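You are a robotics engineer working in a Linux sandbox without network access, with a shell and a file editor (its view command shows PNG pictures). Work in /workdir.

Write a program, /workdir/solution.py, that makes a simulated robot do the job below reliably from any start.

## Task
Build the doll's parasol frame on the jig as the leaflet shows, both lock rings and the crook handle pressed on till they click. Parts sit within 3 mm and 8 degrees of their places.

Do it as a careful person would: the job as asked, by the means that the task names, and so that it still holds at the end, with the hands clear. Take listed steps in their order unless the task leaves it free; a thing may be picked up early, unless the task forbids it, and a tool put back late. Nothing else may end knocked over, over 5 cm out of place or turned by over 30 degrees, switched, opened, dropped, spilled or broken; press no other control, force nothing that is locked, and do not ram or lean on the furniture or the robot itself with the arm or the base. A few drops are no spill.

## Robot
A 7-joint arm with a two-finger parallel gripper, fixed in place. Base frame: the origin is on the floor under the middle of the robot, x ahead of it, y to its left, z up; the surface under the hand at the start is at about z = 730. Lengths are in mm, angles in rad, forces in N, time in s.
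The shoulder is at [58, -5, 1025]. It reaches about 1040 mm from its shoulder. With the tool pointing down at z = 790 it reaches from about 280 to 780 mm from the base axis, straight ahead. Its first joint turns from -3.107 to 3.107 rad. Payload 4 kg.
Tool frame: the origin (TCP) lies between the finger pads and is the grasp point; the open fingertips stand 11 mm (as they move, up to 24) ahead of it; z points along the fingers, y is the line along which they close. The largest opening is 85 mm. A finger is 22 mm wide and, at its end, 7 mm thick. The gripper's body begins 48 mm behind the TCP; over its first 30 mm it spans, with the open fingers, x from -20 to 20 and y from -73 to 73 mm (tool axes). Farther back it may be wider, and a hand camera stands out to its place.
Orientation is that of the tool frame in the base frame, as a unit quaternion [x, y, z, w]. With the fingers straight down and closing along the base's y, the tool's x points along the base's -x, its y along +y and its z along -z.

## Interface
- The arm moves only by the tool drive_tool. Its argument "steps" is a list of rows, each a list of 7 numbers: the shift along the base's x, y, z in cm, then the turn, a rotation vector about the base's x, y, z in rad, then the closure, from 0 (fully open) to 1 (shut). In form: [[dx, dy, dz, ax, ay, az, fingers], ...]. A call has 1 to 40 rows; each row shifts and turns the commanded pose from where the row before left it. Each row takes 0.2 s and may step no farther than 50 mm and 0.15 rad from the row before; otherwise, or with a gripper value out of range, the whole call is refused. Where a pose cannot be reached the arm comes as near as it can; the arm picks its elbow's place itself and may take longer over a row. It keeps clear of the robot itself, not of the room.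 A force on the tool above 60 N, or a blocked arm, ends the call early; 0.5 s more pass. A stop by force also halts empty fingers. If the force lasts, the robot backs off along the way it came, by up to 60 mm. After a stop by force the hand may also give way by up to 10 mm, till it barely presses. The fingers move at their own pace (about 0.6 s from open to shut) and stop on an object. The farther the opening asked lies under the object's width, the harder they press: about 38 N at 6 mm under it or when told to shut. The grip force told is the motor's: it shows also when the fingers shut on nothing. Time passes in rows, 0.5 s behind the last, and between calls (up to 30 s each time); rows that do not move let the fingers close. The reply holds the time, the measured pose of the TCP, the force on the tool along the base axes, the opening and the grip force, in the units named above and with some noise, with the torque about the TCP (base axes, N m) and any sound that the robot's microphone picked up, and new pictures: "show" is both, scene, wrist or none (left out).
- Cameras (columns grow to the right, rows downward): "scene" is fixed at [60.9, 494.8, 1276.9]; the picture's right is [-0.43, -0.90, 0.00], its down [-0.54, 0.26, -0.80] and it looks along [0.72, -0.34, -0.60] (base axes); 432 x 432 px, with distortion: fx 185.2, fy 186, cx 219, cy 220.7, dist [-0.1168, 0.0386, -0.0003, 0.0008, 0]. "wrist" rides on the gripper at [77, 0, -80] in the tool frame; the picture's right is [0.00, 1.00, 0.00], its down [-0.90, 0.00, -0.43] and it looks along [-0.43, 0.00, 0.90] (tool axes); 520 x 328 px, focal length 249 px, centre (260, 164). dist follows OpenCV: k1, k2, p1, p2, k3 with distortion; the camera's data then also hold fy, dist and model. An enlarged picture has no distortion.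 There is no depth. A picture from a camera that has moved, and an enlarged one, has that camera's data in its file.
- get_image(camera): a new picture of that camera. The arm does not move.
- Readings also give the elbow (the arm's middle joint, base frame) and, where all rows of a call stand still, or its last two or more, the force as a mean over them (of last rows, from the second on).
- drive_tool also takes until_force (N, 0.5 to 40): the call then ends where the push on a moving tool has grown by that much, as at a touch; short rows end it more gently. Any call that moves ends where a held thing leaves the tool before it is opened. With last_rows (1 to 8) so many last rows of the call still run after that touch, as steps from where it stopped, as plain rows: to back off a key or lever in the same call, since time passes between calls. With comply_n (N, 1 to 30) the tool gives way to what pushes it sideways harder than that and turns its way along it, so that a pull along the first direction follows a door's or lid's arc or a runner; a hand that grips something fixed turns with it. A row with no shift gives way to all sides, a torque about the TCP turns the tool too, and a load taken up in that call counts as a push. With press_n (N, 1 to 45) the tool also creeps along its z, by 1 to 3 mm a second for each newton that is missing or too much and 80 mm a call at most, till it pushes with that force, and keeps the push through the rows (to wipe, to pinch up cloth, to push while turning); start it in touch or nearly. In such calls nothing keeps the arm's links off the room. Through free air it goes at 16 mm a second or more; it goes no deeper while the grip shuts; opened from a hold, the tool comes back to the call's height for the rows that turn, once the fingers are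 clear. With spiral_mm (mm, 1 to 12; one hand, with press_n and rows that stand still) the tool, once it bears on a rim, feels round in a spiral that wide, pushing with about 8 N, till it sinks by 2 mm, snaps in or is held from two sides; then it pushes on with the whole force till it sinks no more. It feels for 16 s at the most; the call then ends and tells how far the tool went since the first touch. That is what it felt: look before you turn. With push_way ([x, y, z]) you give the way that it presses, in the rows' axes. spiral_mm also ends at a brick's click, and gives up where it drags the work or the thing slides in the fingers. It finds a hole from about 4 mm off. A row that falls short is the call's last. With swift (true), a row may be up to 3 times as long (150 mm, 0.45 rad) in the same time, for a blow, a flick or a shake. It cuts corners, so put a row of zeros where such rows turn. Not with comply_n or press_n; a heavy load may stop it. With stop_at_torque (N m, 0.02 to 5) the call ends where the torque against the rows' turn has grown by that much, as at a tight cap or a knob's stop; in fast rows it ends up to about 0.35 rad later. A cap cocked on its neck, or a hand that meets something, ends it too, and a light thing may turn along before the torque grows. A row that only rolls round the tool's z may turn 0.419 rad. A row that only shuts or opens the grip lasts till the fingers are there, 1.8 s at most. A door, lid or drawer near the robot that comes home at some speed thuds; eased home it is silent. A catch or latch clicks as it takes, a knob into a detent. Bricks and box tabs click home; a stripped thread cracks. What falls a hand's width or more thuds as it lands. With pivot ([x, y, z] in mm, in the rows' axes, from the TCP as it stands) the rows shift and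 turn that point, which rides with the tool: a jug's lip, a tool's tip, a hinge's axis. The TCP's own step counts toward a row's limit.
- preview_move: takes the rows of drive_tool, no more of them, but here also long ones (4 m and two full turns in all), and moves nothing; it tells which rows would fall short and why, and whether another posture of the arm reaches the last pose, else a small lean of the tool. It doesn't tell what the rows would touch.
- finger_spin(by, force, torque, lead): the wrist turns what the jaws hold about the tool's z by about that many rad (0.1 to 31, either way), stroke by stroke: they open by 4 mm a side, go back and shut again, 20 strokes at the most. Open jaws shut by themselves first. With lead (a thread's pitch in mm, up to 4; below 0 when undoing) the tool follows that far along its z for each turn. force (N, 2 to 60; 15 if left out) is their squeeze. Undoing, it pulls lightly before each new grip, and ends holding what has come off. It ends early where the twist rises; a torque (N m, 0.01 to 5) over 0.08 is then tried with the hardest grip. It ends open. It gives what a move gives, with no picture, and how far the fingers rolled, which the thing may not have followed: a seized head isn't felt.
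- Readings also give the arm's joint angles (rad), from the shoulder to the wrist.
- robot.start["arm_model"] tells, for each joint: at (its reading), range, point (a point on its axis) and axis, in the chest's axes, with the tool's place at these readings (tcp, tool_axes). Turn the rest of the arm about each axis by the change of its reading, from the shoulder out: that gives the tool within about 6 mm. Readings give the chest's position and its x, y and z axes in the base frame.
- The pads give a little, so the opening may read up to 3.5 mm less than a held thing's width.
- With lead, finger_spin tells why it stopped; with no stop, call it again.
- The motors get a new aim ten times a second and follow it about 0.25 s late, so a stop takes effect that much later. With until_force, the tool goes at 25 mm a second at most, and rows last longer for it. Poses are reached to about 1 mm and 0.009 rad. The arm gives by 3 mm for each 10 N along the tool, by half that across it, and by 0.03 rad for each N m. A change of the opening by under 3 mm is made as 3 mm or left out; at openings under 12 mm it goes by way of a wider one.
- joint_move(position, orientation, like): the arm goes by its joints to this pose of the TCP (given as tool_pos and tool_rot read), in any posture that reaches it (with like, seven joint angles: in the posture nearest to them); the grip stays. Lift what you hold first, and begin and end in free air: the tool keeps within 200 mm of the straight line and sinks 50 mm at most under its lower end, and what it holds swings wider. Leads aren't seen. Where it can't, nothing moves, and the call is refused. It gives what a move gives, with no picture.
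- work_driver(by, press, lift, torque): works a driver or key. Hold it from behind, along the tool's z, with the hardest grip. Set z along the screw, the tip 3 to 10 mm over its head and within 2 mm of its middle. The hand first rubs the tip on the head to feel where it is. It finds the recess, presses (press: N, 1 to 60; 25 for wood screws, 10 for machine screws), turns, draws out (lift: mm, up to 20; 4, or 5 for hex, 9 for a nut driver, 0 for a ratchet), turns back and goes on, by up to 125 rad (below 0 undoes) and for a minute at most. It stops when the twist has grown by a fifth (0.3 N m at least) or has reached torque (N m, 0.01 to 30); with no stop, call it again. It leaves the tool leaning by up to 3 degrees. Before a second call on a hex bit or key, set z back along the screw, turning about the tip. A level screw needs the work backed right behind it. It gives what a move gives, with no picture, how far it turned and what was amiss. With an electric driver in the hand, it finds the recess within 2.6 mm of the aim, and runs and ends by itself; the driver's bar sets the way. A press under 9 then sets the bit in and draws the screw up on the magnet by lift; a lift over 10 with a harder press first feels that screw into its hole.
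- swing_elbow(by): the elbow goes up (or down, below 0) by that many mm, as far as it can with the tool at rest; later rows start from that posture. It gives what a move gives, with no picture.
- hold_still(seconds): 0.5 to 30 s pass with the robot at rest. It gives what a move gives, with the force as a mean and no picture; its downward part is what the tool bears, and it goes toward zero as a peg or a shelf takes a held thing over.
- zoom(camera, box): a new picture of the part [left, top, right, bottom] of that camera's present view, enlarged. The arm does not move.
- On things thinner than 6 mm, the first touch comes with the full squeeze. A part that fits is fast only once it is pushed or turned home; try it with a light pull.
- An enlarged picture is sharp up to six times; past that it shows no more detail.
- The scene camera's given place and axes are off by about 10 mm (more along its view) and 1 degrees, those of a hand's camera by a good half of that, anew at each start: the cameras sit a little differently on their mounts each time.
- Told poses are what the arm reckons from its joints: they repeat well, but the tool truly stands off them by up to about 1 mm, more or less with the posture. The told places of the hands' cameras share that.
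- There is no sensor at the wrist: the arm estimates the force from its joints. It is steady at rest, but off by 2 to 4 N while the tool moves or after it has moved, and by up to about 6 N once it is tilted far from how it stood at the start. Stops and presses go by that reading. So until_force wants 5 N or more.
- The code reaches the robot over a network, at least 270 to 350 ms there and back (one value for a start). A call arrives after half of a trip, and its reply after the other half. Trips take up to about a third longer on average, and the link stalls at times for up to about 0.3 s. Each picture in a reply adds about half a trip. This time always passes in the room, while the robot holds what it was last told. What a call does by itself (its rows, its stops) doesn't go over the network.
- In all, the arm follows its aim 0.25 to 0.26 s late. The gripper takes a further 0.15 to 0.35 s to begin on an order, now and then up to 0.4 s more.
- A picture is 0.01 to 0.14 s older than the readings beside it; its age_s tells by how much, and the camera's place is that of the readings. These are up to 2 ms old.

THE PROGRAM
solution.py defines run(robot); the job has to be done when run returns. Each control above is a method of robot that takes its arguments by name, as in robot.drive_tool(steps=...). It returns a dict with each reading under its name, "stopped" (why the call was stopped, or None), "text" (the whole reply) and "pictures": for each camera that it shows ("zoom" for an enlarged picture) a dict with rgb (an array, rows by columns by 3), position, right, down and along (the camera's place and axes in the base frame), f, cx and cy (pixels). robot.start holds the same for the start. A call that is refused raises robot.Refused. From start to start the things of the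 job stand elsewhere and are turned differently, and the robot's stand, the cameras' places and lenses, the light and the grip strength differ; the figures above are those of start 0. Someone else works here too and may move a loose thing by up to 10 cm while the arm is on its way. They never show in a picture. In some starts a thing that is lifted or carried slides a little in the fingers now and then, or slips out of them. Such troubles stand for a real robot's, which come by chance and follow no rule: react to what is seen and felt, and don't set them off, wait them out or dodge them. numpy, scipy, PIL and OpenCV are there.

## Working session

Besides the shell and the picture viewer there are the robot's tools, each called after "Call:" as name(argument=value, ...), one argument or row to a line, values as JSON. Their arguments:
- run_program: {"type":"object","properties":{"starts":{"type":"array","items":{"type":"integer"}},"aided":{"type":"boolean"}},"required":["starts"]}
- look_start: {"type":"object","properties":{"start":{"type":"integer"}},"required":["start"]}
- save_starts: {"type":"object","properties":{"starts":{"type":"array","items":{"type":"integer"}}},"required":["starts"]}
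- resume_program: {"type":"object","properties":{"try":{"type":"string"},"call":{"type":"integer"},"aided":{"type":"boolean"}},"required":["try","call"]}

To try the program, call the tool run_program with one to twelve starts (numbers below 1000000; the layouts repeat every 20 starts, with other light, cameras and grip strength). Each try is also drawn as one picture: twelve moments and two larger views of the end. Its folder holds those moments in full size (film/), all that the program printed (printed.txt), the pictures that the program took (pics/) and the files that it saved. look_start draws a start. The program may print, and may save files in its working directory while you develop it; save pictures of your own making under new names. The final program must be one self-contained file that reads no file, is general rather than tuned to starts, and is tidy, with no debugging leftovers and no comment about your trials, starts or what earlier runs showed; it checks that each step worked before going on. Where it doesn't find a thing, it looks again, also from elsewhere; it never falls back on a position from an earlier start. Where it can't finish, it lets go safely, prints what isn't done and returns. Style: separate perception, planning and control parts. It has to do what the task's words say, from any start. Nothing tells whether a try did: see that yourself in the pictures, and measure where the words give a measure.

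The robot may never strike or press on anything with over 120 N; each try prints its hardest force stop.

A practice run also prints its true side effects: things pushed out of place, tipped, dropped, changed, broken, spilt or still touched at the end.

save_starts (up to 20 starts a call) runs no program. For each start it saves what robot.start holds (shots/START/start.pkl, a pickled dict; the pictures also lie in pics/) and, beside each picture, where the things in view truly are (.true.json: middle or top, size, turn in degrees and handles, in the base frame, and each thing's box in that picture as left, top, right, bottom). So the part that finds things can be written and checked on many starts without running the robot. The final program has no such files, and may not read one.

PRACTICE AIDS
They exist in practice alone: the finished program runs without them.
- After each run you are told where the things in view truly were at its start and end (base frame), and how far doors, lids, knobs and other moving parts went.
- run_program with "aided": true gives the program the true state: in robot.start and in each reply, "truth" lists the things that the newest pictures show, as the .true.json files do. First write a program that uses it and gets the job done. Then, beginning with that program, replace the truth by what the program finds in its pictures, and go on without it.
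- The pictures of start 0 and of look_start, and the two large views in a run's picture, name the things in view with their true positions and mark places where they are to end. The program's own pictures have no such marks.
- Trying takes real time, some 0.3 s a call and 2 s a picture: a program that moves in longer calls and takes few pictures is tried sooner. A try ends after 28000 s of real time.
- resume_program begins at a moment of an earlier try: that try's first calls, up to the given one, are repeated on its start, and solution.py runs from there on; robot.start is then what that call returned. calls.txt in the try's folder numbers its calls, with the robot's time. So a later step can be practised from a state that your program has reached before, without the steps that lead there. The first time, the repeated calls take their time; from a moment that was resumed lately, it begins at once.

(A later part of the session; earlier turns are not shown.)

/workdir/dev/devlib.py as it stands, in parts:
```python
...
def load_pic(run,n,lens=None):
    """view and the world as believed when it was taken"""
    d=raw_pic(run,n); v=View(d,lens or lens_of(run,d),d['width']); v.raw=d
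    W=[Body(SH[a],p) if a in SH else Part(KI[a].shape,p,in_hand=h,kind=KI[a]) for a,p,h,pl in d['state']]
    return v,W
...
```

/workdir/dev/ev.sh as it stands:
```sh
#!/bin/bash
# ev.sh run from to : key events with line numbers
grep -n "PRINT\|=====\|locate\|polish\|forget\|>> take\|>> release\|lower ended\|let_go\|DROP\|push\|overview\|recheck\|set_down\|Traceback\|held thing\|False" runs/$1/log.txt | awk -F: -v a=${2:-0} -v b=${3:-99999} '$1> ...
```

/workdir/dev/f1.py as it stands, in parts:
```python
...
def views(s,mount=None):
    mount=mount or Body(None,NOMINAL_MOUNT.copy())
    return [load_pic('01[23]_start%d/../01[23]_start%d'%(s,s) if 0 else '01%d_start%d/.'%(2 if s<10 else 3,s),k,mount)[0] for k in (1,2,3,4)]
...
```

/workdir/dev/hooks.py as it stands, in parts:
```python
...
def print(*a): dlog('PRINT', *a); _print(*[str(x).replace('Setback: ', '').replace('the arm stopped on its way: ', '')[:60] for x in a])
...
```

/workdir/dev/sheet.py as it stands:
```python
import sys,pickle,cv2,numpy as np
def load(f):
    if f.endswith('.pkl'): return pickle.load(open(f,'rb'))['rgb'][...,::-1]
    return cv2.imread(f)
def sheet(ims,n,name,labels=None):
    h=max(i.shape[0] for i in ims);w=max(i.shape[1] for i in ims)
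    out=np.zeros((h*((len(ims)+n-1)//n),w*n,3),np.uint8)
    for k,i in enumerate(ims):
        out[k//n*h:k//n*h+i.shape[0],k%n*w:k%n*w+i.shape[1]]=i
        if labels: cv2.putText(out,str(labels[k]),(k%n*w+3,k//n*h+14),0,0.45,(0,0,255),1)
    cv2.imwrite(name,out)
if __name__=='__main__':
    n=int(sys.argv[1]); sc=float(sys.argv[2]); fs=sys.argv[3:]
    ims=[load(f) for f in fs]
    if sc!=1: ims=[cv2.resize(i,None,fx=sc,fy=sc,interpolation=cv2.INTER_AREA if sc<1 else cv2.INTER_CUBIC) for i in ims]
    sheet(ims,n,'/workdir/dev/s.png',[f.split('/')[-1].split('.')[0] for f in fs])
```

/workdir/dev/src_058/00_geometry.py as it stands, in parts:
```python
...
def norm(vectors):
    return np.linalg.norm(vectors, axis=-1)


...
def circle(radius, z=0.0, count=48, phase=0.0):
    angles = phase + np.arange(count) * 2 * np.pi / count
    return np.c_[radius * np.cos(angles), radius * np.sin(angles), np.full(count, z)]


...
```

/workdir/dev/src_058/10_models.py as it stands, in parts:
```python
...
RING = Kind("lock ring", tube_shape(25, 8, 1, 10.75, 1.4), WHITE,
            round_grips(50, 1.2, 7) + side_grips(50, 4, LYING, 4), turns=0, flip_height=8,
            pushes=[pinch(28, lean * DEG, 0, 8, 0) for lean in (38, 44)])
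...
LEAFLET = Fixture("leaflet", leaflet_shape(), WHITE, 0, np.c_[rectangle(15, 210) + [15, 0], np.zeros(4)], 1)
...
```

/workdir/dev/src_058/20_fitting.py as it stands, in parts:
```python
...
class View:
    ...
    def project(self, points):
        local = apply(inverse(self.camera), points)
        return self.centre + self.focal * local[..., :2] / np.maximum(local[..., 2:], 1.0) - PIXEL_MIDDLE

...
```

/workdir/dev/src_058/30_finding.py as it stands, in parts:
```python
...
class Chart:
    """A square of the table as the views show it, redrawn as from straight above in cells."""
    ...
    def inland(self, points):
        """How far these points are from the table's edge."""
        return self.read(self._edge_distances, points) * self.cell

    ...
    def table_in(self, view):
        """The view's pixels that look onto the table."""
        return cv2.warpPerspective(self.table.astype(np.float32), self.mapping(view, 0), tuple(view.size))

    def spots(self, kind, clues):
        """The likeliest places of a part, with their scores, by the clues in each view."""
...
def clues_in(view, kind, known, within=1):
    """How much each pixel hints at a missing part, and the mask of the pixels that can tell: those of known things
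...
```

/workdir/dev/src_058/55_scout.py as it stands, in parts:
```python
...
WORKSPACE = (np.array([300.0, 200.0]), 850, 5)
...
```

Call:
run_program(
  starts=[224,207,231,232,235,236,237],
  aided=true,
)

```text
start 224: the program ran to its end; ended at 1559 s after 614 calls; force stops 0; side effects: none; picture: runs/058_start224/film.png
truly, at the start (base frame, mm): short black notch middle [379.0, 105.0, 751.0], turned -1.0 degrees; yellow stop sleeve middle [499.0, 254.0, 753.0], turned -45.0 degrees; tall green runner middle [453.0, 26.0, 759.0], turned 12.0 degrees; gold tip cup middle [576.0, 49.0, 736.0], turned 81.0 degrees; red collar middle [548.0, 303.0, 751.0], turned -45.0 degrees; long bamboo rib middle [46.0, 734.0, 760.0], turned 56.0 degrees; long bamboo rib middle [75.0, 715.0, 760.0], turned 56.0 degrees; long bamboo rib middle [103.0, 696.0, 760.0], turned 56.0 degrees; long bamboo rib middle [131.0, 677.0, 760.0], turned 56.0 degrees; long bamboo rib middle [159.0, 658.0, 760.0], turned 56.0 degrees; long bamboo rib middle [187.0, 639.0, 760.0], turned 56.0 degrees; white lock ring middle [449.0, 204.0, 752.0], turned -45.0 degrees; white lock ring middle [508.0, 145.0, 752.0], turned -45.0 degrees; crook handle middle [613.0, 238.0, 774.0], turned -45.0 degrees; hub board middle [503.0, 199.0, 743.0], turned -45.0 degrees; blue frame jig middle [305.0, 404.0, 830.0], turned -45.0 degrees
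truly, at the end (base frame, mm): short black notch middle [305.0, 404.0, 776.0], turned 75.0 degrees; tall green runner middle [306.0, 405.0, 832.0], turned 15.0 degrees; gold tip cup middle [306.0, 405.0, 896.0], turned 129.0 degrees; red collar middle [306.0, 405.0, 908.0], turned -15.0 degrees; long bamboo rib middle [284.0, 320.0, 778.0], turned -105.0 degrees; red stretcher middle [293.0, 356.0, 801.0], turned -105.0 degrees; long bamboo rib middle [219.0, 381.0, 778.0], turned -165.0 degrees; red stretcher middle [257.0, 391.0, 801.0], turned -165.0 degrees; long bamboo rib middle [242.0, 467.0, 778.0], turned 135.0 degrees; red stretcher middle [269.0, 440.0, 801.0], turned 135.0 degrees; long bamboo rib middle [328.0, 491.0, 778.0], turned 75.0 degrees; red stretcher middle [318.0, 454.0, 801.0], turned 75.0 degrees; long bamboo rib middle [391.0, 427.0, 778.0], turned 15.0 degrees; red stretcher middle [355.0, 418.0, 801.0], turned 15.0 degrees; long bamboo rib middle [368.0, 342.0, 778.0], turned -45.0 degrees; white lock ring middle [306.0, 405.0, 829.0], turned -141.0 degrees
stopped in row 34: the held thing left the tool; the command
stopped in row 5: the held thing left the tool; the commande
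out of reach
no lock ring is to be seen
the lock ring went home without a click
The frame is built.

start 207: the program ran to its end; ended at 830 s after 356 calls; force stops 0; side effects: none; picture: runs/058_start207/film.png
truly, at the start (base frame, mm): short black notch middle [515.0, 98.0, 750.0], turned 95.0 degrees; yellow stop sleeve middle [597.0, 275.0, 753.0], turned -37.0 degrees; tall green runner middle [575.0, 47.0, 759.0], turned 136.0 degrees; gold tip cup middle [725.0, 215.0, 743.0], turned -117.0 degrees; red collar middle [639.0, 331.0, 751.0], turned -37.0 degrees; long bamboo rib middle [164.0, 744.0, 760.0], turned 45.0 degrees; long bamboo rib middle [188.0, 720.0, 760.0], turned 45.0 degrees; long bamboo rib middle [213.0, 696.0, 760.0], turned 45.0 degrees; long bamboo rib middle [237.0, 673.0, 760.0], turned 45.0 degrees; long bamboo rib middle [261.0, 649.0, 760.0], turned 45.0 degrees; long bamboo rib middle [285.0, 625.0, 760.0], turned 45.0 degrees; white lock ring middle [556.0, 219.0, 752.0], turned -37.0 degrees; white lock ring middle [623.0, 169.0, 752.0], turned -37.0 degrees; crook handle middle [713.0, 276.0, 774.0], turned -37.0 degrees; blue frame jig middle [412.0, 440.0, 830.0], turned -45.0 degrees; hub board middle [610.0, 222.0, 743.0], turned -37.0 degrees
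truly, at the end (base frame, mm): tall green runner middle [412.0, 440.0, 832.0], turned -163.0 degrees; gold tip cup middle [412.0, 441.0, 896.0], turned -108.0 degrees; red collar middle [412.0, 440.0, 908.0], turned 0.0 degrees; long bamboo rib middle [389.0, 355.0, 778.0], turned -105.0 degrees; red stretcher middle [400.0, 391.0, 801.0], turned -105.0 degrees; long bamboo rib middle [325.0, 416.0, 778.0], turned -165.0 degrees; red stretcher middle [363.0, 427.0, 801.0], turned -166.0 degrees; long bamboo rib middle [349.0, 503.0, 778.0], turned 135.0 degrees; red stretcher middle [376.0, 476.0, 801.0], turned 135.0 degrees; long bamboo rib middle [434.0, 527.0, 778.0], turned 75.0 degrees; red stretcher middle [425.0, 489.0, 801.0], turned 75.0 degrees; long bamboo rib middle [498.0, 463.0, 778.0], turned 15.0 degrees; red stretcher middle [461.0, 454.0, 801.0], turned 15.0 degrees; long bamboo rib middle [475.0, 378.0, 778.0], turned -45.0 degrees; white lock ring middle [412.0, 440.0, 783.0], turned -14.0 degrees; white lock ring middle [412.0, 440.0, 829.0], turned -13.0 degrees
The frame is built.

start 231: the program ran to its end; ended at 967 s after 416 calls; force stops 0; side effects: none; picture: runs/058_start231/film.png
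truly, at the start (base frame, mm): short black notch middle [454.0, 74.0, 742.0], turned -135.0 degrees; yellow stop sleeve middle [499.0, 325.0, 753.0], turned -45.0 degrees; tall green runner middle [575.0, 176.0, 752.0], turned -115.0 degrees; gold tip cup middle [598.0, 247.0, 748.0], turned -150.0 degrees; red collar middle [548.0, 374.0, 751.0], turned -45.0 degrees; long bamboo rib middle [74.0, 822.0, 760.0], turned 37.0 degrees; long bamboo rib middle [94.0, 795.0, 760.0], turned 37.0 degrees; long bamboo rib middle [114.0, 768.0, 760.0], turned 37.0 degrees; long bamboo rib middle [135.0, 740.0, 760.0], turned 37.0 degrees; long bamboo rib middle [155.0, 713.0, 760.0], turned 37.0 degrees; long bamboo rib middle [175.0, 686.0, 760.0], turned 37.0 degrees; white lock ring middle [449.0, 275.0, 752.0], turned -45.0 degrees; white lock ring middle [508.0, 216.0, 752.0], turned -45.0 degrees; crook handle middle [613.0, 309.0, 774.0], turned -45.0 degrees; blue frame jig middle [305.0, 475.0, 830.0], turned -45.0 degrees; hub board middle [503.0, 270.0, 743.0], turned -45.0 degrees
truly, at the end (base frame, mm): short black notch middle [306.0, 476.0, 776.0], turned -105.0 degrees; tall green runner middle [306.0, 475.0, 832.0], turned -45.0 degrees; gold tip cup middle [306.0, 476.0, 896.0], turned -110.0 degrees; red collar middle [306.0, 475.0, 908.0], turned -28.0 degrees; long bamboo rib middle [282.0, 389.0, 778.0], turned -105.0 degrees; red stretcher middle [292.0, 427.0, 801.0], turned -105.0 degrees; long bamboo rib middle [219.0, 452.0, 778.0], turned -165.0 degrees; red stretcher middle [257.0, 462.0, 801.0], turned -166.0 degrees; long bamboo rib middle [242.0, 539.0, 778.0], turned 135.0 degrees; red stretcher middle [270.0, 511.0, 801.0], turned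 135.0 degrees; long bamboo rib middle [328.0, 560.0, 778.0], turned 75.0 degrees; red stretcher middle [318.0, 524.0, 801.0], turned 75.0 degrees; long bamboo rib middle [392.0, 499.0, 778.0], turned 15.0 degrees; red stretcher middle [354.0, 489.0, 801.0], turned 15.0 degrees; long bamboo rib middle [368.0, 413.0, 778.0], turned -45.0 degrees; white lock ring middle [306.0, 476.0, 783.0], turned -31.0 degrees
stopped in row 6: the held thing left the tool; the commande
The frame is built.

start 232: the program ran to its end; ended at 1352 s after 518 calls; force stops 0; side effects: none; picture: runs/058_start232/film.png
truly, at the start (base frame, mm): short black notch middle [532.0, 121.0, 742.0], turned -63.0 degrees; yellow stop sleeve middle [532.0, 350.0, 753.0], turned -43.0 degrees; tall green runner middle [606.0, 193.0, 752.0], turned -112.0 degrees; gold tip cup middle [588.0, 333.0, 748.0], turned 99.0 degrees; red collar middle [580.0, 402.0, 751.0], turned -43.0 degrees; long bamboo rib middle [75.0, 807.0, 760.0], turned 46.0 degrees; red stretcher middle [-21.0, 707.0, 755.0], turned 46.0 degrees; long bamboo rib middle [100.0, 783.0, 760.0], turned 46.0 degrees; red stretcher middle [3.0, 684.0, 755.0], turned 46.0 degrees; long bamboo rib middle [124.0, 760.0, 760.0], turned 46.0 degrees; red stretcher middle [28.0, 660.0, 755.0], turned 46.0 degrees; long bamboo rib middle [149.0, 736.0, 760.0], turned 46.0 degrees; red stretcher middle [52.0, 636.0, 755.0], turned 46.0 degrees; long bamboo rib middle [173.0, 713.0, 760.0], turned 46.0 degrees; red stretcher middle [77.0, 613.0, 755.0], turned 46.0 degrees; long bamboo rib middle [198.0, 689.0, 760.0], turned 46.0 degrees
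truly, at the end (base frame, mm): tall green runner middle [341.0, 511.0, 832.0], turned -45.0 degrees; gold tip cup middle [341.0, 510.0, 896.0], turned 144.0 degrees; red collar middle [341.0, 511.0, 908.0], turned -15.0 degrees; long bamboo rib middle [318.0, 425.0, 778.0], turned -105.0 degrees; red stretcher middle [328.0, 462.0, 801.0], turned -105.0 degrees; long bamboo rib middle [256.0, 488.0, 778.0], turned -165.0 degrees; red stretcher middle [293.0, 497.0, 801.0], turned -165.0 degrees; long bamboo rib middle [277.0, 574.0, 778.0], turned 135.0 degrees; red stretcher middle [305.0, 546.0, 801.0], turned 135.0 degrees; long bamboo rib middle [364.0, 595.0, 778.0], turned 75.0 degrees; red stretcher middle [354.0, 559.0, 801.0], turned 75.0 degrees; long bamboo rib middle [426.0, 534.0, 778.0], turned 15.0 degrees; red stretcher middle [390.0, 524.0, 801.0], turned 15.0 degrees; long bamboo rib middle [404.0, 448.0, 778.0], turned -45.0 degrees; white lock ring middle [341.0, 511.0, 783.0], turned -31.0 degrees; white lock ring middle [341.0, 511.0, 829.0], turned -15.0 degrees
stopped in row 8: the held thing left the tool; the commande
the rib had no good place to rest
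stopped in row 7: the held thing left the tool; the commande
The frame is built.

start 235: the program ran to its end; ended at 823 s after 351 calls; force stops 0; side effects: none; picture: runs/058_start235/film.png
truly, at the start (base frame, mm): short black notch middle [435.0, 190.0, 754.0], turned -45.0 degrees; yellow stop sleeve middle [534.0, 289.0, 753.0], turned -45.0 degrees; tall green runner middle [726.0, 250.0, 752.0], turned 38.0 degrees; gold tip cup middle [573.0, 72.0, 736.0], turned 130.0 degrees; long bamboo rib middle [90.0, 775.0, 760.0], turned 40.0 degrees; red stretcher middle [-17.0, 686.0, 755.0], turned 40.0 degrees; long bamboo rib middle [112.0, 749.0, 760.0], turned 40.0 degrees; red stretcher middle [5.0, 660.0, 755.0], turned 40.0 degrees; long bamboo rib middle [134.0, 723.0, 760.0], turned 40.0 degrees; red stretcher middle [27.0, 634.0, 755.0], turned 40.0 degrees; long bamboo rib middle [155.0, 696.0, 760.0], turned 40.0 degrees; red stretcher middle [48.0, 608.0, 755.0], turned 40.0 degrees; long bamboo rib middle [177.0, 670.0, 760.0], turned 40.0 degrees; red stretcher middle [70.0, 582.0, 755.0], turned 40.0 degrees; long bamboo rib middle [199.0, 644.0, 760.0], turned 40.0 degrees; red stretcher middle [92.0, 556.0, 755.0], turned 40.0 degrees
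truly, at the end (base frame, mm): tall green runner middle [341.0, 440.0, 832.0], turned 15.0 degrees; gold tip cup middle [341.0, 440.0, 896.0], turned -33.0 degrees; red collar middle [341.0, 440.0, 908.0], turned -1.0 degrees; long bamboo rib middle [318.0, 354.0, 778.0], turned -105.0 degrees; red stretcher middle [328.0, 391.0, 801.0], turned -105.0 degrees; long bamboo rib middle [256.0, 417.0, 778.0], turned -165.0 degrees; red stretcher middle [292.0, 427.0, 801.0], turned -165.0 degrees; long bamboo rib middle [278.0, 502.0, 778.0], turned 135.0 degrees; red stretcher middle [305.0, 476.0, 801.0], turned 135.0 degrees; long bamboo rib middle [364.0, 526.0, 778.0], turned 75.0 degrees; red stretcher middle [355.0, 489.0, 801.0], turned 75.0 degrees; long bamboo rib middle [427.0, 463.0, 778.0], turned 15.0 degrees; red stretcher middle [390.0, 453.0, 801.0], turned 15.0 degrees; long bamboo rib middle [404.0, 377.0, 778.0], turned -45.0 degrees; white lock ring middle [341.0, 440.0, 783.0], turned -30.0 degrees; white lock ring middle [341.0, 440.0, 829.0], turned -31.0 degrees
The frame is built.

start 236: the program ran to its end; ended at 938 s after 390 calls; force stops 0; side effects: none; picture: runs/058_start236/film.png
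truly, at the start (base frame, mm): short black notch middle [435.0, 261.0, 754.0], turned -45.0 degrees; yellow stop sleeve middle [534.0, 360.0, 753.0], turned -45.0 degrees; tall green runner middle [639.0, 255.0, 758.0], turned -136.0 degrees; gold tip cup middle [390.0, 196.0, 736.0], turned 145.0 degrees; red collar middle [583.0, 409.0, 751.0], turned -45.0 degrees; long bamboo rib middle [99.0, 825.0, 760.0], turned 35.0 degrees; red stretcher middle [-14.0, 745.0, 755.0], turned 35.0 degrees; long bamboo rib middle [119.0, 797.0, 760.0], turned 35.0 degrees; red stretcher middle [5.0, 717.0, 755.0], turned 35.0 degrees; long bamboo rib middle [138.0, 769.0, 760.0], turned 35.0 degrees; red stretcher middle [25.0, 689.0, 755.0], turned 35.0 degrees; long bamboo rib middle [158.0, 741.0, 760.0], turned 35.0 degrees; red stretcher middle [44.0, 662.0, 755.0], turned 35.0 degrees; long bamboo rib middle [177.0, 713.0, 760.0], turned 35.0 degrees; red stretcher middle [63.0, 634.0, 755.0], turned 35.0 degrees; long bamboo rib middle [197.0, 685.0, 760.0], turned 35.0 degrees
truly, at the end (base frame, mm): tall green runner middle [341.0, 510.0, 832.0], turned -104.0 degrees; gold tip cup middle [341.0, 510.0, 896.0], turned 169.0 degrees; red collar middle [341.0, 511.0, 908.0], turned -14.0 degrees; long bamboo rib middle [318.0, 424.0, 778.0], turned -105.0 degrees; red stretcher middle [327.0, 462.0, 801.0], turned -105.0 degrees; long bamboo rib middle [255.0, 487.0, 778.0], turned -165.0 degrees; red stretcher middle [292.0, 497.0, 801.0], turned -165.0 degrees; long bamboo rib middle [279.0, 573.0, 778.0], turned 135.0 degrees; red stretcher middle [305.0, 546.0, 801.0], turned 135.0 degrees; long bamboo rib middle [364.0, 596.0, 778.0], turned 75.0 degrees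; red stretcher middle [354.0, 559.0, 801.0], turned 75.0 degrees; long bamboo rib middle [427.0, 534.0, 778.0], turned 15.0 degrees; red stretcher middle [389.0, 524.0, 801.0], turned 15.0 degrees; long bamboo rib middle [403.0, 448.0, 778.0], turned -45.0 degrees; white lock ring middle [341.0, 511.0, 783.0], turned -30.0 degrees; white lock ring middle [341.0, 510.0, 829.0], turned -29.0 degrees
The frame is built.

start 237: the program ran to its end; ended at 822 s after 347 calls; force stops 0; side effects: none; picture: runs/058_start237/film.png
truly, at the start (base frame, mm): short black notch middle [609.0, 128.0, 742.0], turned -138.0 degrees; yellow stop sleeve middle [534.0, 289.0, 753.0], turned -45.0 degrees; tall green runner middle [494.0, 57.0, 759.0], turned 112.0 degrees; gold tip cup middle [593.0, 271.0, 748.0], turned 122.0 degrees; red collar middle [583.0, 339.0, 751.0], turned -45.0 degrees; long bamboo rib middle [128.0, 705.0, 760.0], turned 35.0 degrees; long bamboo rib middle [148.0, 677.0, 760.0], turned 35.0 degrees; long bamboo rib middle [167.0, 649.0, 760.0], turned 35.0 degrees; long bamboo rib middle [187.0, 622.0, 760.0], turned 35.0 degrees; white lock ring middle [484.0, 240.0, 752.0], turned -45.0 degrees; white lock ring middle [544.0, 180.0, 752.0], turned -45.0 degrees; crook handle middle [648.0, 274.0, 774.0], turned -45.0 degrees; hub board middle [539.0, 235.0, 743.0], turned -45.0 degrees; blue frame jig middle [341.0, 440.0, 830.0], turned -45.0 degrees; frame leaflet middle [769.0, 504.0, 863.0], turned -53.0 degrees
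truly, at the end (base frame, mm): short black notch middle [341.0, 440.0, 776.0], turned -105.0 degrees; tall green runner middle [341.0, 440.0, 832.0], turned 135.0 degrees; gold tip cup middle [341.0, 440.0, 896.0], turned -178.0 degrees; red collar middle [341.0, 440.0, 908.0], turned -14.0 degrees; long bamboo rib middle [318.0, 354.0, 778.0], turned -105.0 degrees; red stretcher middle [328.0, 391.0, 801.0], turned -105.0 degrees; long bamboo rib middle [255.0, 416.0, 778.0], turned -165.0 degrees; red stretcher middle [292.0, 426.0, 801.0], turned -165.0 degrees; long bamboo rib middle [278.0, 502.0, 778.0], turned 135.0 degrees; red stretcher middle [305.0, 475.0, 801.0], turned 135.0 degrees; long bamboo rib middle [364.0, 526.0, 778.0], turned 75.0 degrees; red stretcher middle [354.0, 488.0, 801.0], turned 75.0 degrees; long bamboo rib middle [427.0, 463.0, 778.0], turned 15.0 degrees; red stretcher middle [390.0, 453.0, 801.0], turned 15.0 degrees; long bamboo rib middle [404.0, 377.0, 778.0], turned -45.0 degrees; white lock ring middle [341.0, 440.0, 783.0], turned -45.0 degrees
The frame is built.
```

```bash
cd /workdir; grep -n "Setback" runs/058_start224/log.txt | cut -c1-120; n=$(grep -n "PRINT Setback: the arm stopped on its way: out of reach" runs/058_start224/log.txt | cut -d: -f1); W=200 dev/ev.sh 058_start224 $((n-75)) $((n+190)) | cut -c1-175; sed -n "$((n-8)),$((n+5))p" runs/058_start224/log.txt | cut -c1-260
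```

```text
265:PRINT Setback: the arm stopped on its way: stopped in row 34: the held thing left the tool; the commanded pose is no
441:PRINT Setback: the arm stopped on its way: stopped in row 5: the held thing left the tool; the commanded pose is now
497:PRINT Setback: the arm stopped on its way: out of reach
750:PRINT Setback: no lock ring is to be seen
934:PRINT Setback: the lock ring went home without a click
422:<< lower ended 0.2 False
423:release at [305 403 788] up [0 0 1] tool z [0.5 -0.51 -0.7 ]
430:= 9 runner
431:take runner at [453 25 759] up [0.36 0 0.93] w 21.0 at [18 0 47] z [-0.71 0 -0.71] cost 1.7 waycost 0.3
439: #255 659.1s drive_tool36 up167 pos [458.2 41.6 861 ] F [-0.5 1.7 0.1] w 11.5 stopped in row 5: the held thing left the tool 
441:PRINT the arm stopped on its way: stopped in row 5: the held thing left the tool; the commanded pose is now the measured one
443:forget runner [5 0 30]
464:fit95 locate runner FOUND mid [446.96 9.78 752.06] up [0 0 1] | 1.05/0.74/0* 1.05/0.73/0 0.66/0.43/10 0.63/0.33/10 0.61/0.31/13 0.54/0.28/15
467:fit96 polish runner FOUND mid [447.02 9.55 752.04] up [0 0 1] moved 0 | 1.04/0.72 rival 0.66/6 0.65/7
473:fit97 locate lock ring FOUND mid [284.13 286.24 829.96] up [0.98 0 -0.19] | 0.48/0.47/0* 0.44/0.37/43 0.25/0.19/65 0.24/0.19/67 0.24/0.18/58 0.24/0.22/16
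476:fit98 polish lock ring none mid [283.17 289.68 820.84] up [0.98 0 -0.2 ] moved 10 | 0.29/0.26 rival 0.29/4 0.28/3
482:fit99 locate lock ring none mid [512.72 -69.24 772.1 ] up [0.87 0 0.49] | 0.42/0.30/0 0.38/0.23/38 0.32/0.18/27 0.32/0.21/69 0.30/0.21/79 0.29/0.13/83
483:overview 
497:PRINT the arm stopped on its way: out of reach
516:fit105 locate lock ring none mid [395.97 301.86 771.52] up [1 0 0.01] | 0.35/0.31/0 0.32/0.29/74 0.31/0.27/6 0.31/0.27/25 0.30/0.29/19 0.30/0.26/18
522:fit106 locate lock ring none mid [292.62 324.88 789.42] up [0.92 -0.01 0.4 ] | 0.32/0.31/0 0.31/0.30/32 0.25/0.24/81 0.25/0.23/16 0.22/0.21/20 0.22/0.21/14
523:overview 
542:fit107 locate lock ring none mid [292.29 399.97 754.73] up [0.95 -0.01 0.3 ] | 0.60/0.43/0 0.49/0.32/23 0.44/0.36/7 0.43/0.34/70 0.42/0.33/72 0.39/0.31/80
548:fit108 locate lock ring none mid [559.99 100.93 791.24] up [0.93 0 0.37] | 0.28/0.25/0 0.17/0.16/22 0.16/0.14/33 0.15/0.12/32 0.15/0.13/34 0.14/0.12/30
557:fit109 locate lock ring none mid [307.64 400.16 766.64] up [0.61 0.05 0.79] | 0.44/0.27/0 0.36/0.24/44 0.35/0.17/88 0.34/0.26/74 0.31/0.18/74 0.27/0.22/75
563:fit110 locate lock ring none mid [313.2 414.41 754.96] up [0.97 0 0.25] | 0.44/0.35/0 0.40/0.31/72 0.40/0.31/65 0.39/0.31/67 0.38/0.21/34 0.34/0.25/29
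564:= 9 runner
565:take runner at [447 10 752] up [0 0 1] w 21.0 at [18 0 47] z [-0.71 0 -0.71] cost 1.7 waycost 0.3
580:<< lower ended -0.4 False
581:release at [305 403 810] up [0 0 1] tool z [-0.5 0.5 -0.71]
588:= 10 stretcher
589:take stretcher at [112 516 755] up [0 0.02 1 ] w 3.9 at [40 0 20] z [0.26 0 -0.97] cost 0.0 waycost 0.4
604:<< lower ended 0.9 False
605:release at [317 392 820] up [-0.47 0 0.88] tool z [-0.16 0.17 -0.97]
612:= 11 stretcher
613:take stretcher at [80 542 755] up [0 0 1] w 3.9 at [40 0 20] z [0.26 0 -0.97] cost 0.0 waycost 0.3
628:<< lower ended 0.5 False
629:release at [321 408 820] up [-0.47 0 0.88] tool z [-0.22 -0.05 -0.97]
636:= 12 stretcher
637:take stretcher at [52 561 755] up [0 0 1] w 3.9 at [40 0 20] z [0.26 0 -0.97] cost 0.0 waycost 0.3
652:<< lower ended 0.4 False
653:release at [309 419 820] up [-0.47 0 0.88] tool z [-0.06 -0.22 -0.97]
660:= 13 stretcher
661:take stretcher at [24 580 755] up [0 0 1] w 3.9 at [47 0 18] z [0 0 -1] cost 0.0 waycost 0.3
676:<< lower ended 0.9 False
677:release at [294 414 820] up [-0.47 0 0.88] tool z [0.33 -0.34 -0.88]
684:= 14 stretcher
685:take stretcher at [-4 600 755] up [0 0 1] w 3.9 at [47 0 18] z [0 0 -1] cost 0.0 waycost 0.4
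  pic97 #285 zoom 1.0 view-aim [-0.48 -0.43  0.12] q [ 0.18  0.72 -0.74  0.69  0.04  1.8   1.41]
  #286 742.0s drive_tool8 up-0  pos [ 309.5  515.4 1149.8] F [-0.2 -0.3 -0.9] w 85.2  
  pic98 #287 zoom 1.0 view-aim [0.3  0.47 0.05] q [ 0.69  0.79 -0.77  0.56  0.1   1.85  1.36]
  #288 745.0s drive_tool8 up-0  pos [  62.7  597.  1150.6] F [-0.7  0.8 -0.7] w 85.2  
  pic99 #289 zoom 1.0 view-aim [-0.62 -0.34  0.16] q [ 1.22  0.88 -0.77  0.35  0.15  1.94  1.36]
  #290 748.0s drive_tool8 up-0  pos [-162.6  569.5 1148.7] F [-1.3  1.9 -0.5] w 85.2  out of reach, approached as far as the arm can: row 7 (row 7: joint 6 at its end (1 is at the shoulder); short by 16.0 mm and 0.035 rad)
      joints [ 1.69  0.96 -0.74  0.12  0.19  2.06  1.39] like [] mast 108
!! overview: the arm stopped on its way: out of reach
PRINT Setback: the arm stopped on its way: out of reach
>> recover 
  #292 753.1s drive_tool20 up75  pos [-121.4  499.8 1224.5] F [-1.2  2.  -1.6] w 85.2  
  #293 758.7s drive_tool23 up-5  pos [462.4  39.7 943.9] F [-3.1  1.5 -0.6] w 85.2  
  pic100 #294 zoom 1.0 view-aim [ 1.57 -0.67  1.06] q [-0.12  0.42 -0.38  1.71  0.23  1.13  0.45]
  #295 763.0s drive_tool14 up-0  pos [471.   20.9 942.3] F [-0.4  0.1 -1. ] w 85.2  
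```

```bash
cd /workdir && W=200 dev/ev.sh 058_start224 245 385 | cut -c1-150; echo ...; W=200 dev/ev.sh 058_start224 740 1010 | cut -c1-150
```

```text
255:take lock ring at [449 204 752] up [0 0 1] w 50.0 at [8 0 24] z [-0.69 0 -0.72] cost 2.5 waycost 0.2
263: #155 375.1s drive_tool37 up161 pos [299.8 470 971.6] F [0.9 1.6 -2.9] w 38.9 stopped in row 34: the held thing left the tool heard: thud
265:PRINT the arm stopped on its way: stopped in row 34: the held thing left the tool; the commanded pose is now the measured one
267:forget lock ring [8 0 20]
281:fit50 polish lock ring none mid [305.62 403.77 780.88] up [-0.16 -0.17 0.97] moved 7 | 0.36/0.35 rival 0.35/6 0.35/3
297:recheck 
302:fit60 polish stretcher none mid [95.98 505.98 752.04] up [-0.22 0.86 -0.46] moved 27 | 0.62/0.43 rival 0.61/3 0.34/6
303:forget stretcher [108 523 755]
311:fit63 locate lock ring FOUND mid [348.4 403.92 754.78] up [0.88 0 0.47] | 0.48/0.40/0* 0.41/0.37/57 0.38/0.26/27 0.35/0.31/80 0.34/0.23/24 0.31/0.
314:fit64 polish lock ring none mid [347.1 407.67 754.82] up [0.96 0.02 0.28] moved 8 | 0.40/0.31 rival 0.37/8 0.36/9
322:fit65 locate lock ring FOUND mid [308.85 369.98 758.87] up [0.77 0 0.64] | 0.54/0.45/60 0.52/0.25/0* 0.52/0.43/65 0.49/0.40/55 0.48/0.39/65 0.48/0
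325:fit66 polish lock ring none mid [309.73 372.74 758.49] up [0.83 -0.09 0.55] moved 6 | 0.45/0.28 rival 0.45/12 0.44/4
331:fit67 locate stretcher FOUND mid [111.86 516.19 755.16] up [0 0.01 1 ] | 1.06/0.81/0* 1.06/0.81/0 0.92/0.69/7 0.91/0.69/7 0.90/0.66/7 0.90/0.66/7
334:fit68 polish stretcher FOUND mid [111.79 516.1 755.06] up [0 0.02 1 ] moved 0 | 1.09/0.81 rival 0.97/89 0.97/89
335:overview 
351:fit69 locate lock ring none mid [247.26 389.53 755.18] up [0.99 0 0.1 ] | 0.48/0.31/0 0.38/0.32/10 0.33/0.24/74 0.30/0.22/63 0.29/0.24/63 0.28/0.2
357:fit70 locate lock ring FOUND mid [295.92 381.18 755.47] up [0.99 0.03 0.17] | 0.64/0.37/0* 0.50/0.32/44 0.50/0.41/92 0.47/0.30/70 0.44/0.26/46 0.4
360:fit71 polish lock ring none mid [288.13 383.93 754.9 ] up [0.89 0.02 -0.46] moved 20 | 0.61/0.35 rival 0.58/12 0.57/12
361:= 7 lock ring
379:take lock ring at [508 145 752] up [0 0 1] w 50.0 at [8 0 24] z [-0.69 0 -0.72] cost 2.5 waycost 0.2
...
750:PRINT no lock ring is to be seen
768:fit143 locate lock ring none mid [212.32 234.29 789.64] up [0.93 0 0.36] | 0.43/0.35/0 0.43/0.26/80 0.38/0.23/84 0.36/0.19/80 0.31/0.23/68 0.31/0.
774:fit144 locate lock ring none mid [465.55 264.88 840.02] up [0.99 0 -0.15] | 0.35/0.34/0 0.35/0.34/23 0.35/0.30/88 0.33/0.32/6 0.31/0.28/34 0.26/0.
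775:overview 
793:fit145 locate lock ring FOUND mid [96.53 442.76 740.3 ] up [0.12 -0.23 0.96] | 1.12/0.78/0* 1.12/0.78/0 1.12/0.78/0 1.12/0.78/0 1.12/0.78/0 1.12/0
796:fit146 polish lock ring FOUND mid [96.37 442.65 740.15] up [0.12 -0.23 0.96] moved 0 | 1.07/0.73 rival
797:= 16 lock ring
813:take lock ring at [96 443 740] up [0.12 -0.23 0.96] w 50.0 at [5 0 25] z [-0.62 0 -0.79] cost 2.1 waycost 0.3
828:<< lower ended 0.6 False
835:<< press ended 0.0 False
836:release at [305 403 824] up [0 0 1] tool z [0.45 -0.43 -0.78]
843:= 16 lock ring
860:push_home 
865:<< lower ended -0.2 False
872:<< press ended 0.0 False
877:take lock ring at [305 403 828] up [0 0 1] w 50.0 at [5 0 25] z [-0.62 0 -0.79] cost 2.1 waycost 0.4
885:set_down 
893:<< lower ended 0.2 False
894:release at [615 -50 730] up [0 0 1] tool z [0.32 0.53 -0.79]
898:take lock ring at [615 -50 734] up [0 0 1] w 50.0 at [8 0 24] z [-0.69 0 -0.72] cost 2.5 waycost 0.2
906:set_down 
914:<< lower ended -0.5 False
915:release at [618 -48 756] up [0.97 0 -0.22] tool z [0.74 0.43 -0.51]
919:forget lock ring [615 -50 755]
928:fit174 locate lock ring FOUND mid [598.54 -60.84 734.57] up [-0.01 -0.02 1 ] | 0.99/0.66/0* 0.98/0.66/0 0.98/0.66/0 0.98/0.66/0 0.98/0.66/0 0.98/0
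932:fit175 polish lock ring FOUND mid [598.61 -60.82 734.1 ] up [0 0 1] moved 1 | 0.99/0.68 rival
934:PRINT the lock ring went home without a click
937:= 16 lock ring
956:take lock ring at [599 -61 734] up [0 0 1] w 50.0 at [5 0 25] z [-0.62 0 -0.79] cost 2.1 waycost 0.2
971:<< lower ended 1.4 False
975:release at [305 403 824] up [0 0 1] tool z [0.56 -0.33 -0.76]
982:= 17 tip cup
983:take tip cup at [576 48 737] up [0 0 1] w 30.0 at [0 0 25] z [0 0 -1] cost 0.5 waycost 0.3
998:<< lower ended 0.0 False
999:release at [305 403 890] up [0 0 1] tool z [0 0 -1]
1006:= 18 collar
1007:take collar at [548 303 752] up [0 0 1] w 17.8 at [0 0 26] z [0 0 -1] cost 0.8 waycost 0.2
```

```bash
cd /workdir && sed -n '/    def spots/,/^def find_bar/p' src/30_finding.py; sed -n '335,350p;523,540p;775,790p' runs/058_start224/log.txt | grep -o "pic[0-9]*" | tr '\n' ' '; sed -n '/def tint/,/def /p' src/20_fitting.py
```

```text
    def spots(self, kind, clues):
        """The likeliest places of a part, with their scores, by the clues in each view."""
        heights = np.arange(4, 100 if isinstance(kind, Rod) else STICK_TOP + 20, LEVEL_STEP)
        size = min(kind.radius / 2, 12) / self.cell
        blobs = np.array([cv2.GaussianBlur(layer, (0, 0), size) - cv2.GaussianBlur(layer, (0, 0), 3 * size)
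                          for layer in self.mean(clues, heights, 1.8)]) * (1 - heights[:, None, None] / 700)
        spots = []
        while len(spots) < 8 and blobs.max() > 0.015:
            level, row, column = np.unravel_index(blobs.argmax(), blobs.shape)
            place = np.r_[self.places[row, column], TABLE_Z + heights[level]]
            spots.append((blobs.max(), place))
            for layer, height in zip(blobs, heights):
                for view in self.views:
                    along = place + (view.eye - place) * (height - heights[level]) / (view.eye[2] - place[2])
                    cell = np.round((along[:2] - self.places[0, 0]) / self.cell).astype(int)
                    cv2.circle(layer, tuple(cell.tolist()), round((kind.radius + 15) / self.cell), 0, -1)
        return spots

    def scan(self, shape, pose, yaws, count):
        """For each yaw, the score and pose of the best match of a shape that lies as in the pose, anywhere."""
        points, angles = edges_from_above(shape, pose, count)
        levels = np.round((points[:, 2] - TABLE_Z) / LEVEL_STEP).astype(int)
        reach = int(norm(points[:, :2]).max() / self.cell) + 2
        size = len(self.places) - 2 * reach
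        matches = []
        for yaw in yaws:
            cells = np.round(apply(turn_z(yaw), points)[:, :2] / self.cell).astype(int) + reach
            ways = np.round((angles + yaw) * 8 / np.pi).astype(int) % 8
            total = np.zeros((size, size), np.float32)
            for (x, y), way, level in zip(cells, ways, levels):
                total += self.slopes(level)[way, y:y + size, x:x + size]
            y, x = np.unravel_index(total.argmax(), total.shape)
            matches.append((total[y, x] / len(points), shift(*self.places[y + reach, x + reach]) @ turn_z(yaw) @ pose))
        return matches


def edges_from_above(shape, pose, count):
    """So many points on the edges that show from above, and the bearings of the edges' normals."""
    eye = apply(inverse(pose), pose[:3, 3] + 1e4 * UP)
    edges = shape.outline(eye)
    along = np.diff(apply(pose, edges), axis=1)[:, 0]
    ends = np.cumsum(norm(along[:, :2]) * (np.abs(along[:, 2]) < 2 * norm(along[:, :2])))
    marks = (np.arange(6 * count) + 0.5) * ends[-1] / (6 * count)
    which = np.searchsorted(ends, marks)
    back = (ends[which] - marks) / norm(along[which, :2])
    points = edges[which, 1] - back[:, None] * np.diff(edges[which], axis=1)[:, 0]
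    keep = np.flatnonzero(~shape.hides(points, eye, -0.02))
    keep = keep[np.linspace(0, len(keep) - 1, count).astype(int)]
    return apply(pose, points[keep]), bearing(along[which[keep]].T) + np.pi / 2


def clues_in(view, kind, known, within=1):
    """How much each pixel hints at a missing part, and the mask of the pixels that can tell: those of known things
    with its colour can't. Its brass, or any odd colour, counts only off all known things. Thin seams don't count,
    nor do patches that are too broad for a rod."""
    oddness = np.maximum(1 - sum(map(view.likeness, (TABLE_TOP, WOOD, BLUE))), 0)
    slight = sum(view.likeness(colour) for colour, _, _ in kind.paint[1:]) + 0.15 * oddness
    hints = np.minimum(view.likeness(kind.colour) + slight * view.uncovered(known), 1.15)
    if isinstance(kind, Rod):
        window = 2 * round(18 * view.focal / (view.eye[2] - TABLE_Z)) + 1
        hints = np.maximum(hints - cv2.medianBlur(np.uint8(200 * hints), window) / np.float32(200), 0)
    alike = [body for body in known
             if not isinstance(body, Part) or any(colour == kind.colour for colour, _, _ in body.kind.paint)]
    return cv2.morphologyEx(hints, cv2.MORPH_OPEN, np.ones((2, 2))), view.uncovered(alike) * within


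def colour_match(kind, pose, views, others=()):
    """How well the views show the part's colours where it would be, from 0 to 1; hidden points count as a half."""
    match = 0.0
    for colour, points, weight in kind.paint:
        points, values = apply(pose, points), [0.5]
        for view in views:
            pixels = view.project(points)
            shown = view.frames(pixels)
            if others:
                shown[shown] = ~view.hidden(points[shown], others)
            values += list(view.likeness(colour)[tuple(np.round(pixels[shown]).astype(int).T[::-1])])
        match += weight * np.mean(values)
    return match


def judge(part, views, others, reach):
    """Fits the part to the views, and tells how well its edges and its colours agree with them."""
    others = [other for other in others if other is not part]
    fit(views, [part], others, reach * views[0].scale_at(part.middle))
    return part.score + COLOUR_WEIGHT * colour_match(part.kind, part.pose, views, others)


def find_bar(kind, views, clues, place):
pic65 pic66 pic67 pic68 pic69 pic70 pic71 pic107 pic108 pic109 pic110 pic111 pic112 pic150 pic151 pic152 pic153 pic154 pic155 pic156     def tint(self):
        """Each pixel's brightness against the table top, and its hue and chroma with the light's cast taken out."""
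        tones = self.lens.tones_at(self.on_table(pixel_grid(self.size, 12)).reshape(-1, 3)).reshape(12, 12, 3)
        brightness, red, blue = (self.logs - cv2.resize(tones.astype(np.float32), tuple(self.size))).transpose(2, 0, 1)
        redness, yellowness = red - TABLE_CAST, TABLE_CAST - blue
        return brightness, np.arctan2(redness, yellowness), np.hypot(redness, yellowness)

    def likeness(self, colour):
```

```bash
cd /workdir/dev && cat > t65.py <<'E'
from devlib import *
run='058_start224'
tiles=[]
for pics in (range(65,72),range(107,113),range(150,157)):
    vs=[load_pic(run,n) for n in pics]; views=[v for v,_ in vs]; W=vs[-1][1]
    chart=Chart(views,*WORKSPACE)
    known=[b for b in W if (isinstance(b,Part) and not b.in_hand) or b.shape is LEAFLET.shape]
    clues=[clues_in(v,RING,known,chart.table_in(v)) for v in views]
    print([(round(float(s),3),p.round().tolist()) for s,p in chart.spots(RING,clues)], 'inland',chart.inland(np.array([[96,443,740.]])))
    best=min(range(len(views)),key=lambda k:norm(views[k].project(np.array([[200,420,740.]]))[0]-[260,164]))
    v=views[best]; im=v.rgb[...,::-1].copy(); px=v.project(np.array([[96,443,740.]]))[0]; cv2.circle(im,tuple(px.astype(int).tolist()),22,(0,0,255),1)
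    h=np.clip(np.dstack([clues[best][0]*200,clues[best][0]*200*clues[best][1],60*clues[best][1]]),0,255).astype(np.uint8)
    tiles.append(np.hstack([im,h]))
cv2.imwrite('s.png',np.vstack(tiles))
E
python3 t65.py
```

```text
[(0.439, [105.0, 440.0, 748.0]), (0.3, [280.0, 375.0, 755.0]), (0.278, [320.0, 365.0, 755.0]), (0.243, [270.0, 415.0, 755.0]), (0.193, [330.0, 430.0, 776.0]), (0.134, [350.0, 395.0, 776.0]), (0.132, [210.0, 495.0, 783.0]), (0.125, [400.0, 305.0, 783.0])] inland [80.07]
[(0.472, [95.0, 440.0, 734.0]), (0.413, [310.0, 370.0, 734.0]), (0.375, [270.0, 415.0, 755.0]), (0.262, [300.0, 445.0, 741.0]), (0.236, [345.0, 395.0, 748.0]), (0.171, [565.0, 75.0, 811.0]), (0.149, [400.0, 305.0, 776.0]), (0.137, [265.0, 370.0, 734.0])] inland [80.07]
[(0.434, [95.0, 445.0, 755.0]), (0.293, [275.0, 410.0, 741.0]), (0.207, [320.0, 365.0, 755.0]), (0.131, [400.0, 305.0, 776.0]), (0.128, [345.0, 535.0, 762.0]), (0.127, [210.0, 495.0, 776.0]), (0.124, [275.0, 365.0, 748.0]), (0.123, [175.0, 365.0, 769.0])] inland [83.51]
```

View /workdir/dev/s.png

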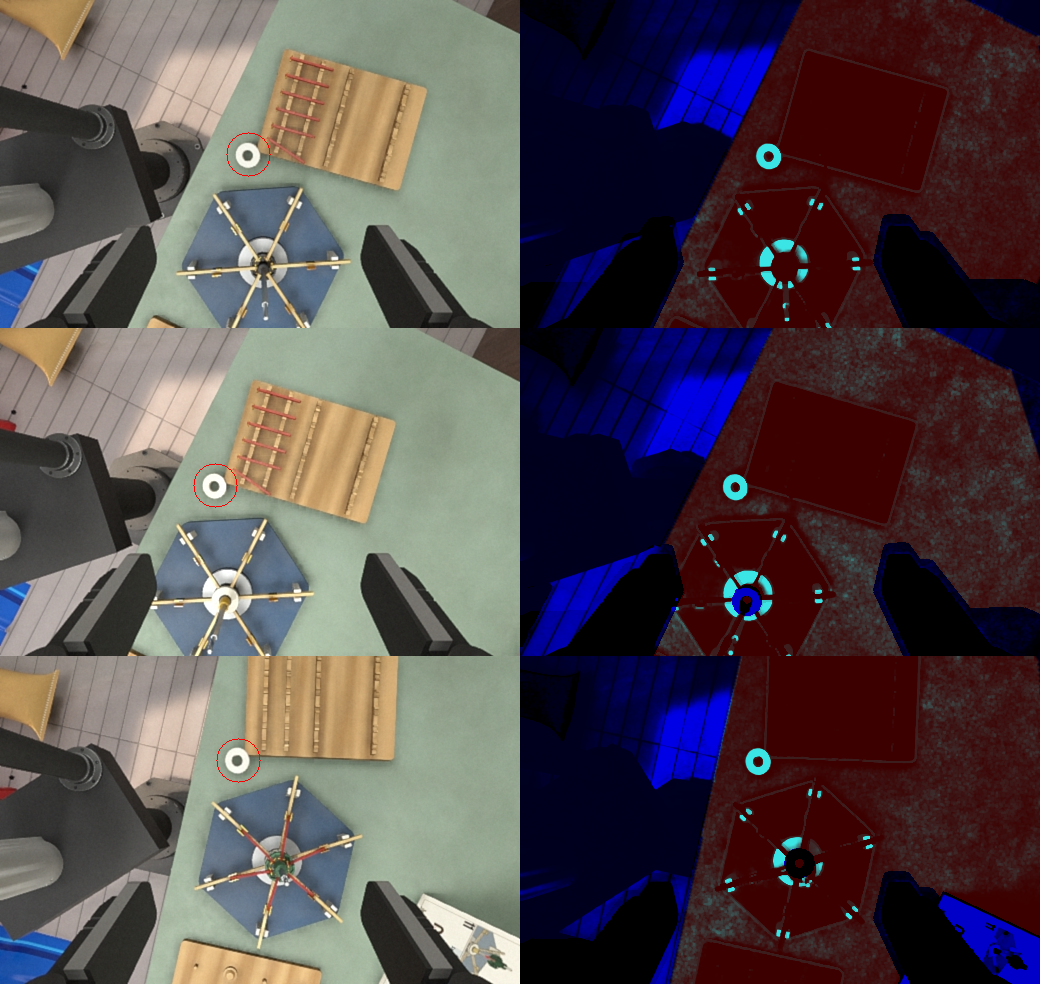

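```bash
cd /workdir && sed -n '344,360p;536,545p;788,796p' runs/058_start224/log.txt | cut -c1-170
```

```text
  #202 508.5s drive_tool7 up-0  pos [ 468.8  -32.5 1150.3] F [-0.2  1.8 -1.3] w 85.2  
  pic69 #203 zoom 1.0 view-aim [-0.07  0.25  0.21] q [-0.19  0.28  0.28  1.29 -0.49  1.74  1.93]
>> identify lock ring [[280.0, 375.0, 755.0]]
  #204 516.8s drive_tool26 up0  pos [272.8 374.2 860.7] F [-1.4  1.2 -1.9] w 85.2  
  pic70 #205 zoom 2.3 view-aim [-0.28  0.2  -0.48] q [ 1.05  0.46 -0.29  2.07  0.84  0.61  1.4 ]
  #206 523.1s drive_tool23 up109  pos [288.2 346.9 858.1] F [-1.8  1.9 -0.3] w 85.2  
  pic71 #207 zoom 2.3 view-aim [0.48 0.21 0.27] q [ 0.9   0.51 -0.14  1.88  0.12  0.78  0.72]
fit69 locate lock ring none mid [247.26 389.53 755.18] up [0.99 0.   0.1 ] cpu 1.6 | 0.48/0.31/0 0.38/0.32/10 0.33/0.24/74 0.30/0.22/63 0.29/0.24/63 0.28/0.22/58
>> identify lock ring [[270.0, 415.0, 755.0]]
  #208 527.4s drive_tool6 up-1  pos [258.3 370.1 851.5] F [-0.8  1.5 -0.9] w 85.2  
  pic72 #209 zoom 2.3 view-aim [-0.04  0.89  0.71] q [ 1.    0.45 -0.05  2.04 -0.04  0.51  0.29]
  #210 533.5s drive_tool23 up119  pos [272.8 414.9 861.8] F [ 0.1  1.  -0.2] w 85.2  
  pic73 #211 zoom 2.3 view-aim [ 0.73 -0.5  -0.09] q [ 1.13  0.59 -0.22  1.75  0.53  0.88  1.21]
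fit70 locate lock ring FOUND mid [295.92 381.18 755.47] up [0.99 0.03 0.17] cpu 1.6 | 0.64/0.37/0* 0.50/0.32/44 0.50/0.41/92 0.47/0.30/70 0.44/0.26/46 0.44/0.36/56
  #212 544.9s drive_tool40 up108  pos [308.  358.9 859.3] F [-2.  -0.4 -1.4] w 85.2  
  pic74 #213 zoom 2.5 view-aim [-0.66 -0.88 -0.34] q [ 0.86  0.56  0.39  2.01 -1.03  0.92 -0.79]
fit71 polish lock ring none mid [288.13 383.93 754.9 ] up [ 0.89  0.02 -0.46] moved 20 cpu 1.6 | 0.61/0.35 rival 0.58/12 0.57/12
  pic112 #318 zoom 2.3 view-aim [0.09 0.44 0.23] q [ 0.39  0.89 -0.83  1.5   0.55  1.15  2.09]
  #319 814.1s swing_elbow {'by': 300} pos [360.9 378.6 844.2] F [-1.8  0.7 -2.1] w 85.2  out of reach, approached as far as the arm can: row 1
      joints [ 0.72  0.73 -0.21  1.51  0.05  1.04  2.49] like [] mast 207
  #320 823.2s drive_tool40 up126  pos [327.4 345.3 970.2] F [-0.9  0.7 -0.9] w 85.2  
  #321 825.0s drive_tool5 up-14  pos [327.1 345.  852. ] F [-1.6  0.7 -1.3] w 85.2  
  pic113 #322 zoom 2.3 view-aim [-0.9   1.69  0.03] q [ 0.96  0.64  0.62  1.99 -1.1   1.06 -0.68]
fit107 locate lock ring none mid [292.29 399.97 754.73] up [ 0.95 -0.01  0.3 ] cpu 1.9 | 0.60/0.43/0 0.49/0.32/23 0.44/0.36/7 0.43/0.34/70 0.42/0.33/72 0.39/0.31/80
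>> identify lock ring [[565.0, 70.0, 804.0]]
  #323 830.4s drive_tool10 up57  pos [543.9  71.2 908.6] F [-1.   1.4 -1.8] w 85.2  
  pic114 #324 zoom 2.3 view-aim [-0.07  0.21 -0.04] q [ 0.52  0.69  0.67  1.46 -0.42  1.25  0.21]
>> identify lock ring [[95.0, 445.0, 755.0]]
  #467 1173.2s drive_tool15 up-9  pos [100.3 426.4 860.3] F [-1.7  1.1 -1.6] w 85.2  
  pic156 #468 zoom 2.3 view-aim [-0.01  0.52 -0.12] q [ 1.45  0.57 -0.08  1.74  0.1   0.94  0.26]
  #469 1177.5s drive_tool14 up2  pos [ 92.6 444.4 862.9] F [-1.8 -0.5 -1.5] w 85.2  
  pic157 #470 zoom 2.3 view-aim [ 0.04 -0.98  1.03] q [ 1.46  0.62  0.2   1.68 -0.41  1.04 -0.78]
fit145 locate lock ring FOUND mid [ 96.53 442.76 740.3 ] up [ 0.12 -0.23  0.96] cpu 2.9 | 1.12/0.78/0* 1.12/0.78/0 1.12/0.78/0 1.12/0.78/0 1.12/0.78/0 1.12/0.78/0
  #471 1185.5s drive_tool14 up-0  pos [ 95.7 445.8 848.3] F [-2.2  0.2 -1.5] w 85.2  
  pic158 #472 zoom 2.5 view-aim [-0.47 -0.17  0.96] q [ 1.66  0.47  0.33  2.08 -0.67  0.45 -2.1 ]
fit146 polish lock ring FOUND mid [ 96.37 442.65 740.15] up [ 0.12 -0.23  0.96] moved 0 cpu 1.9 | 1.07/0.73 rival
```

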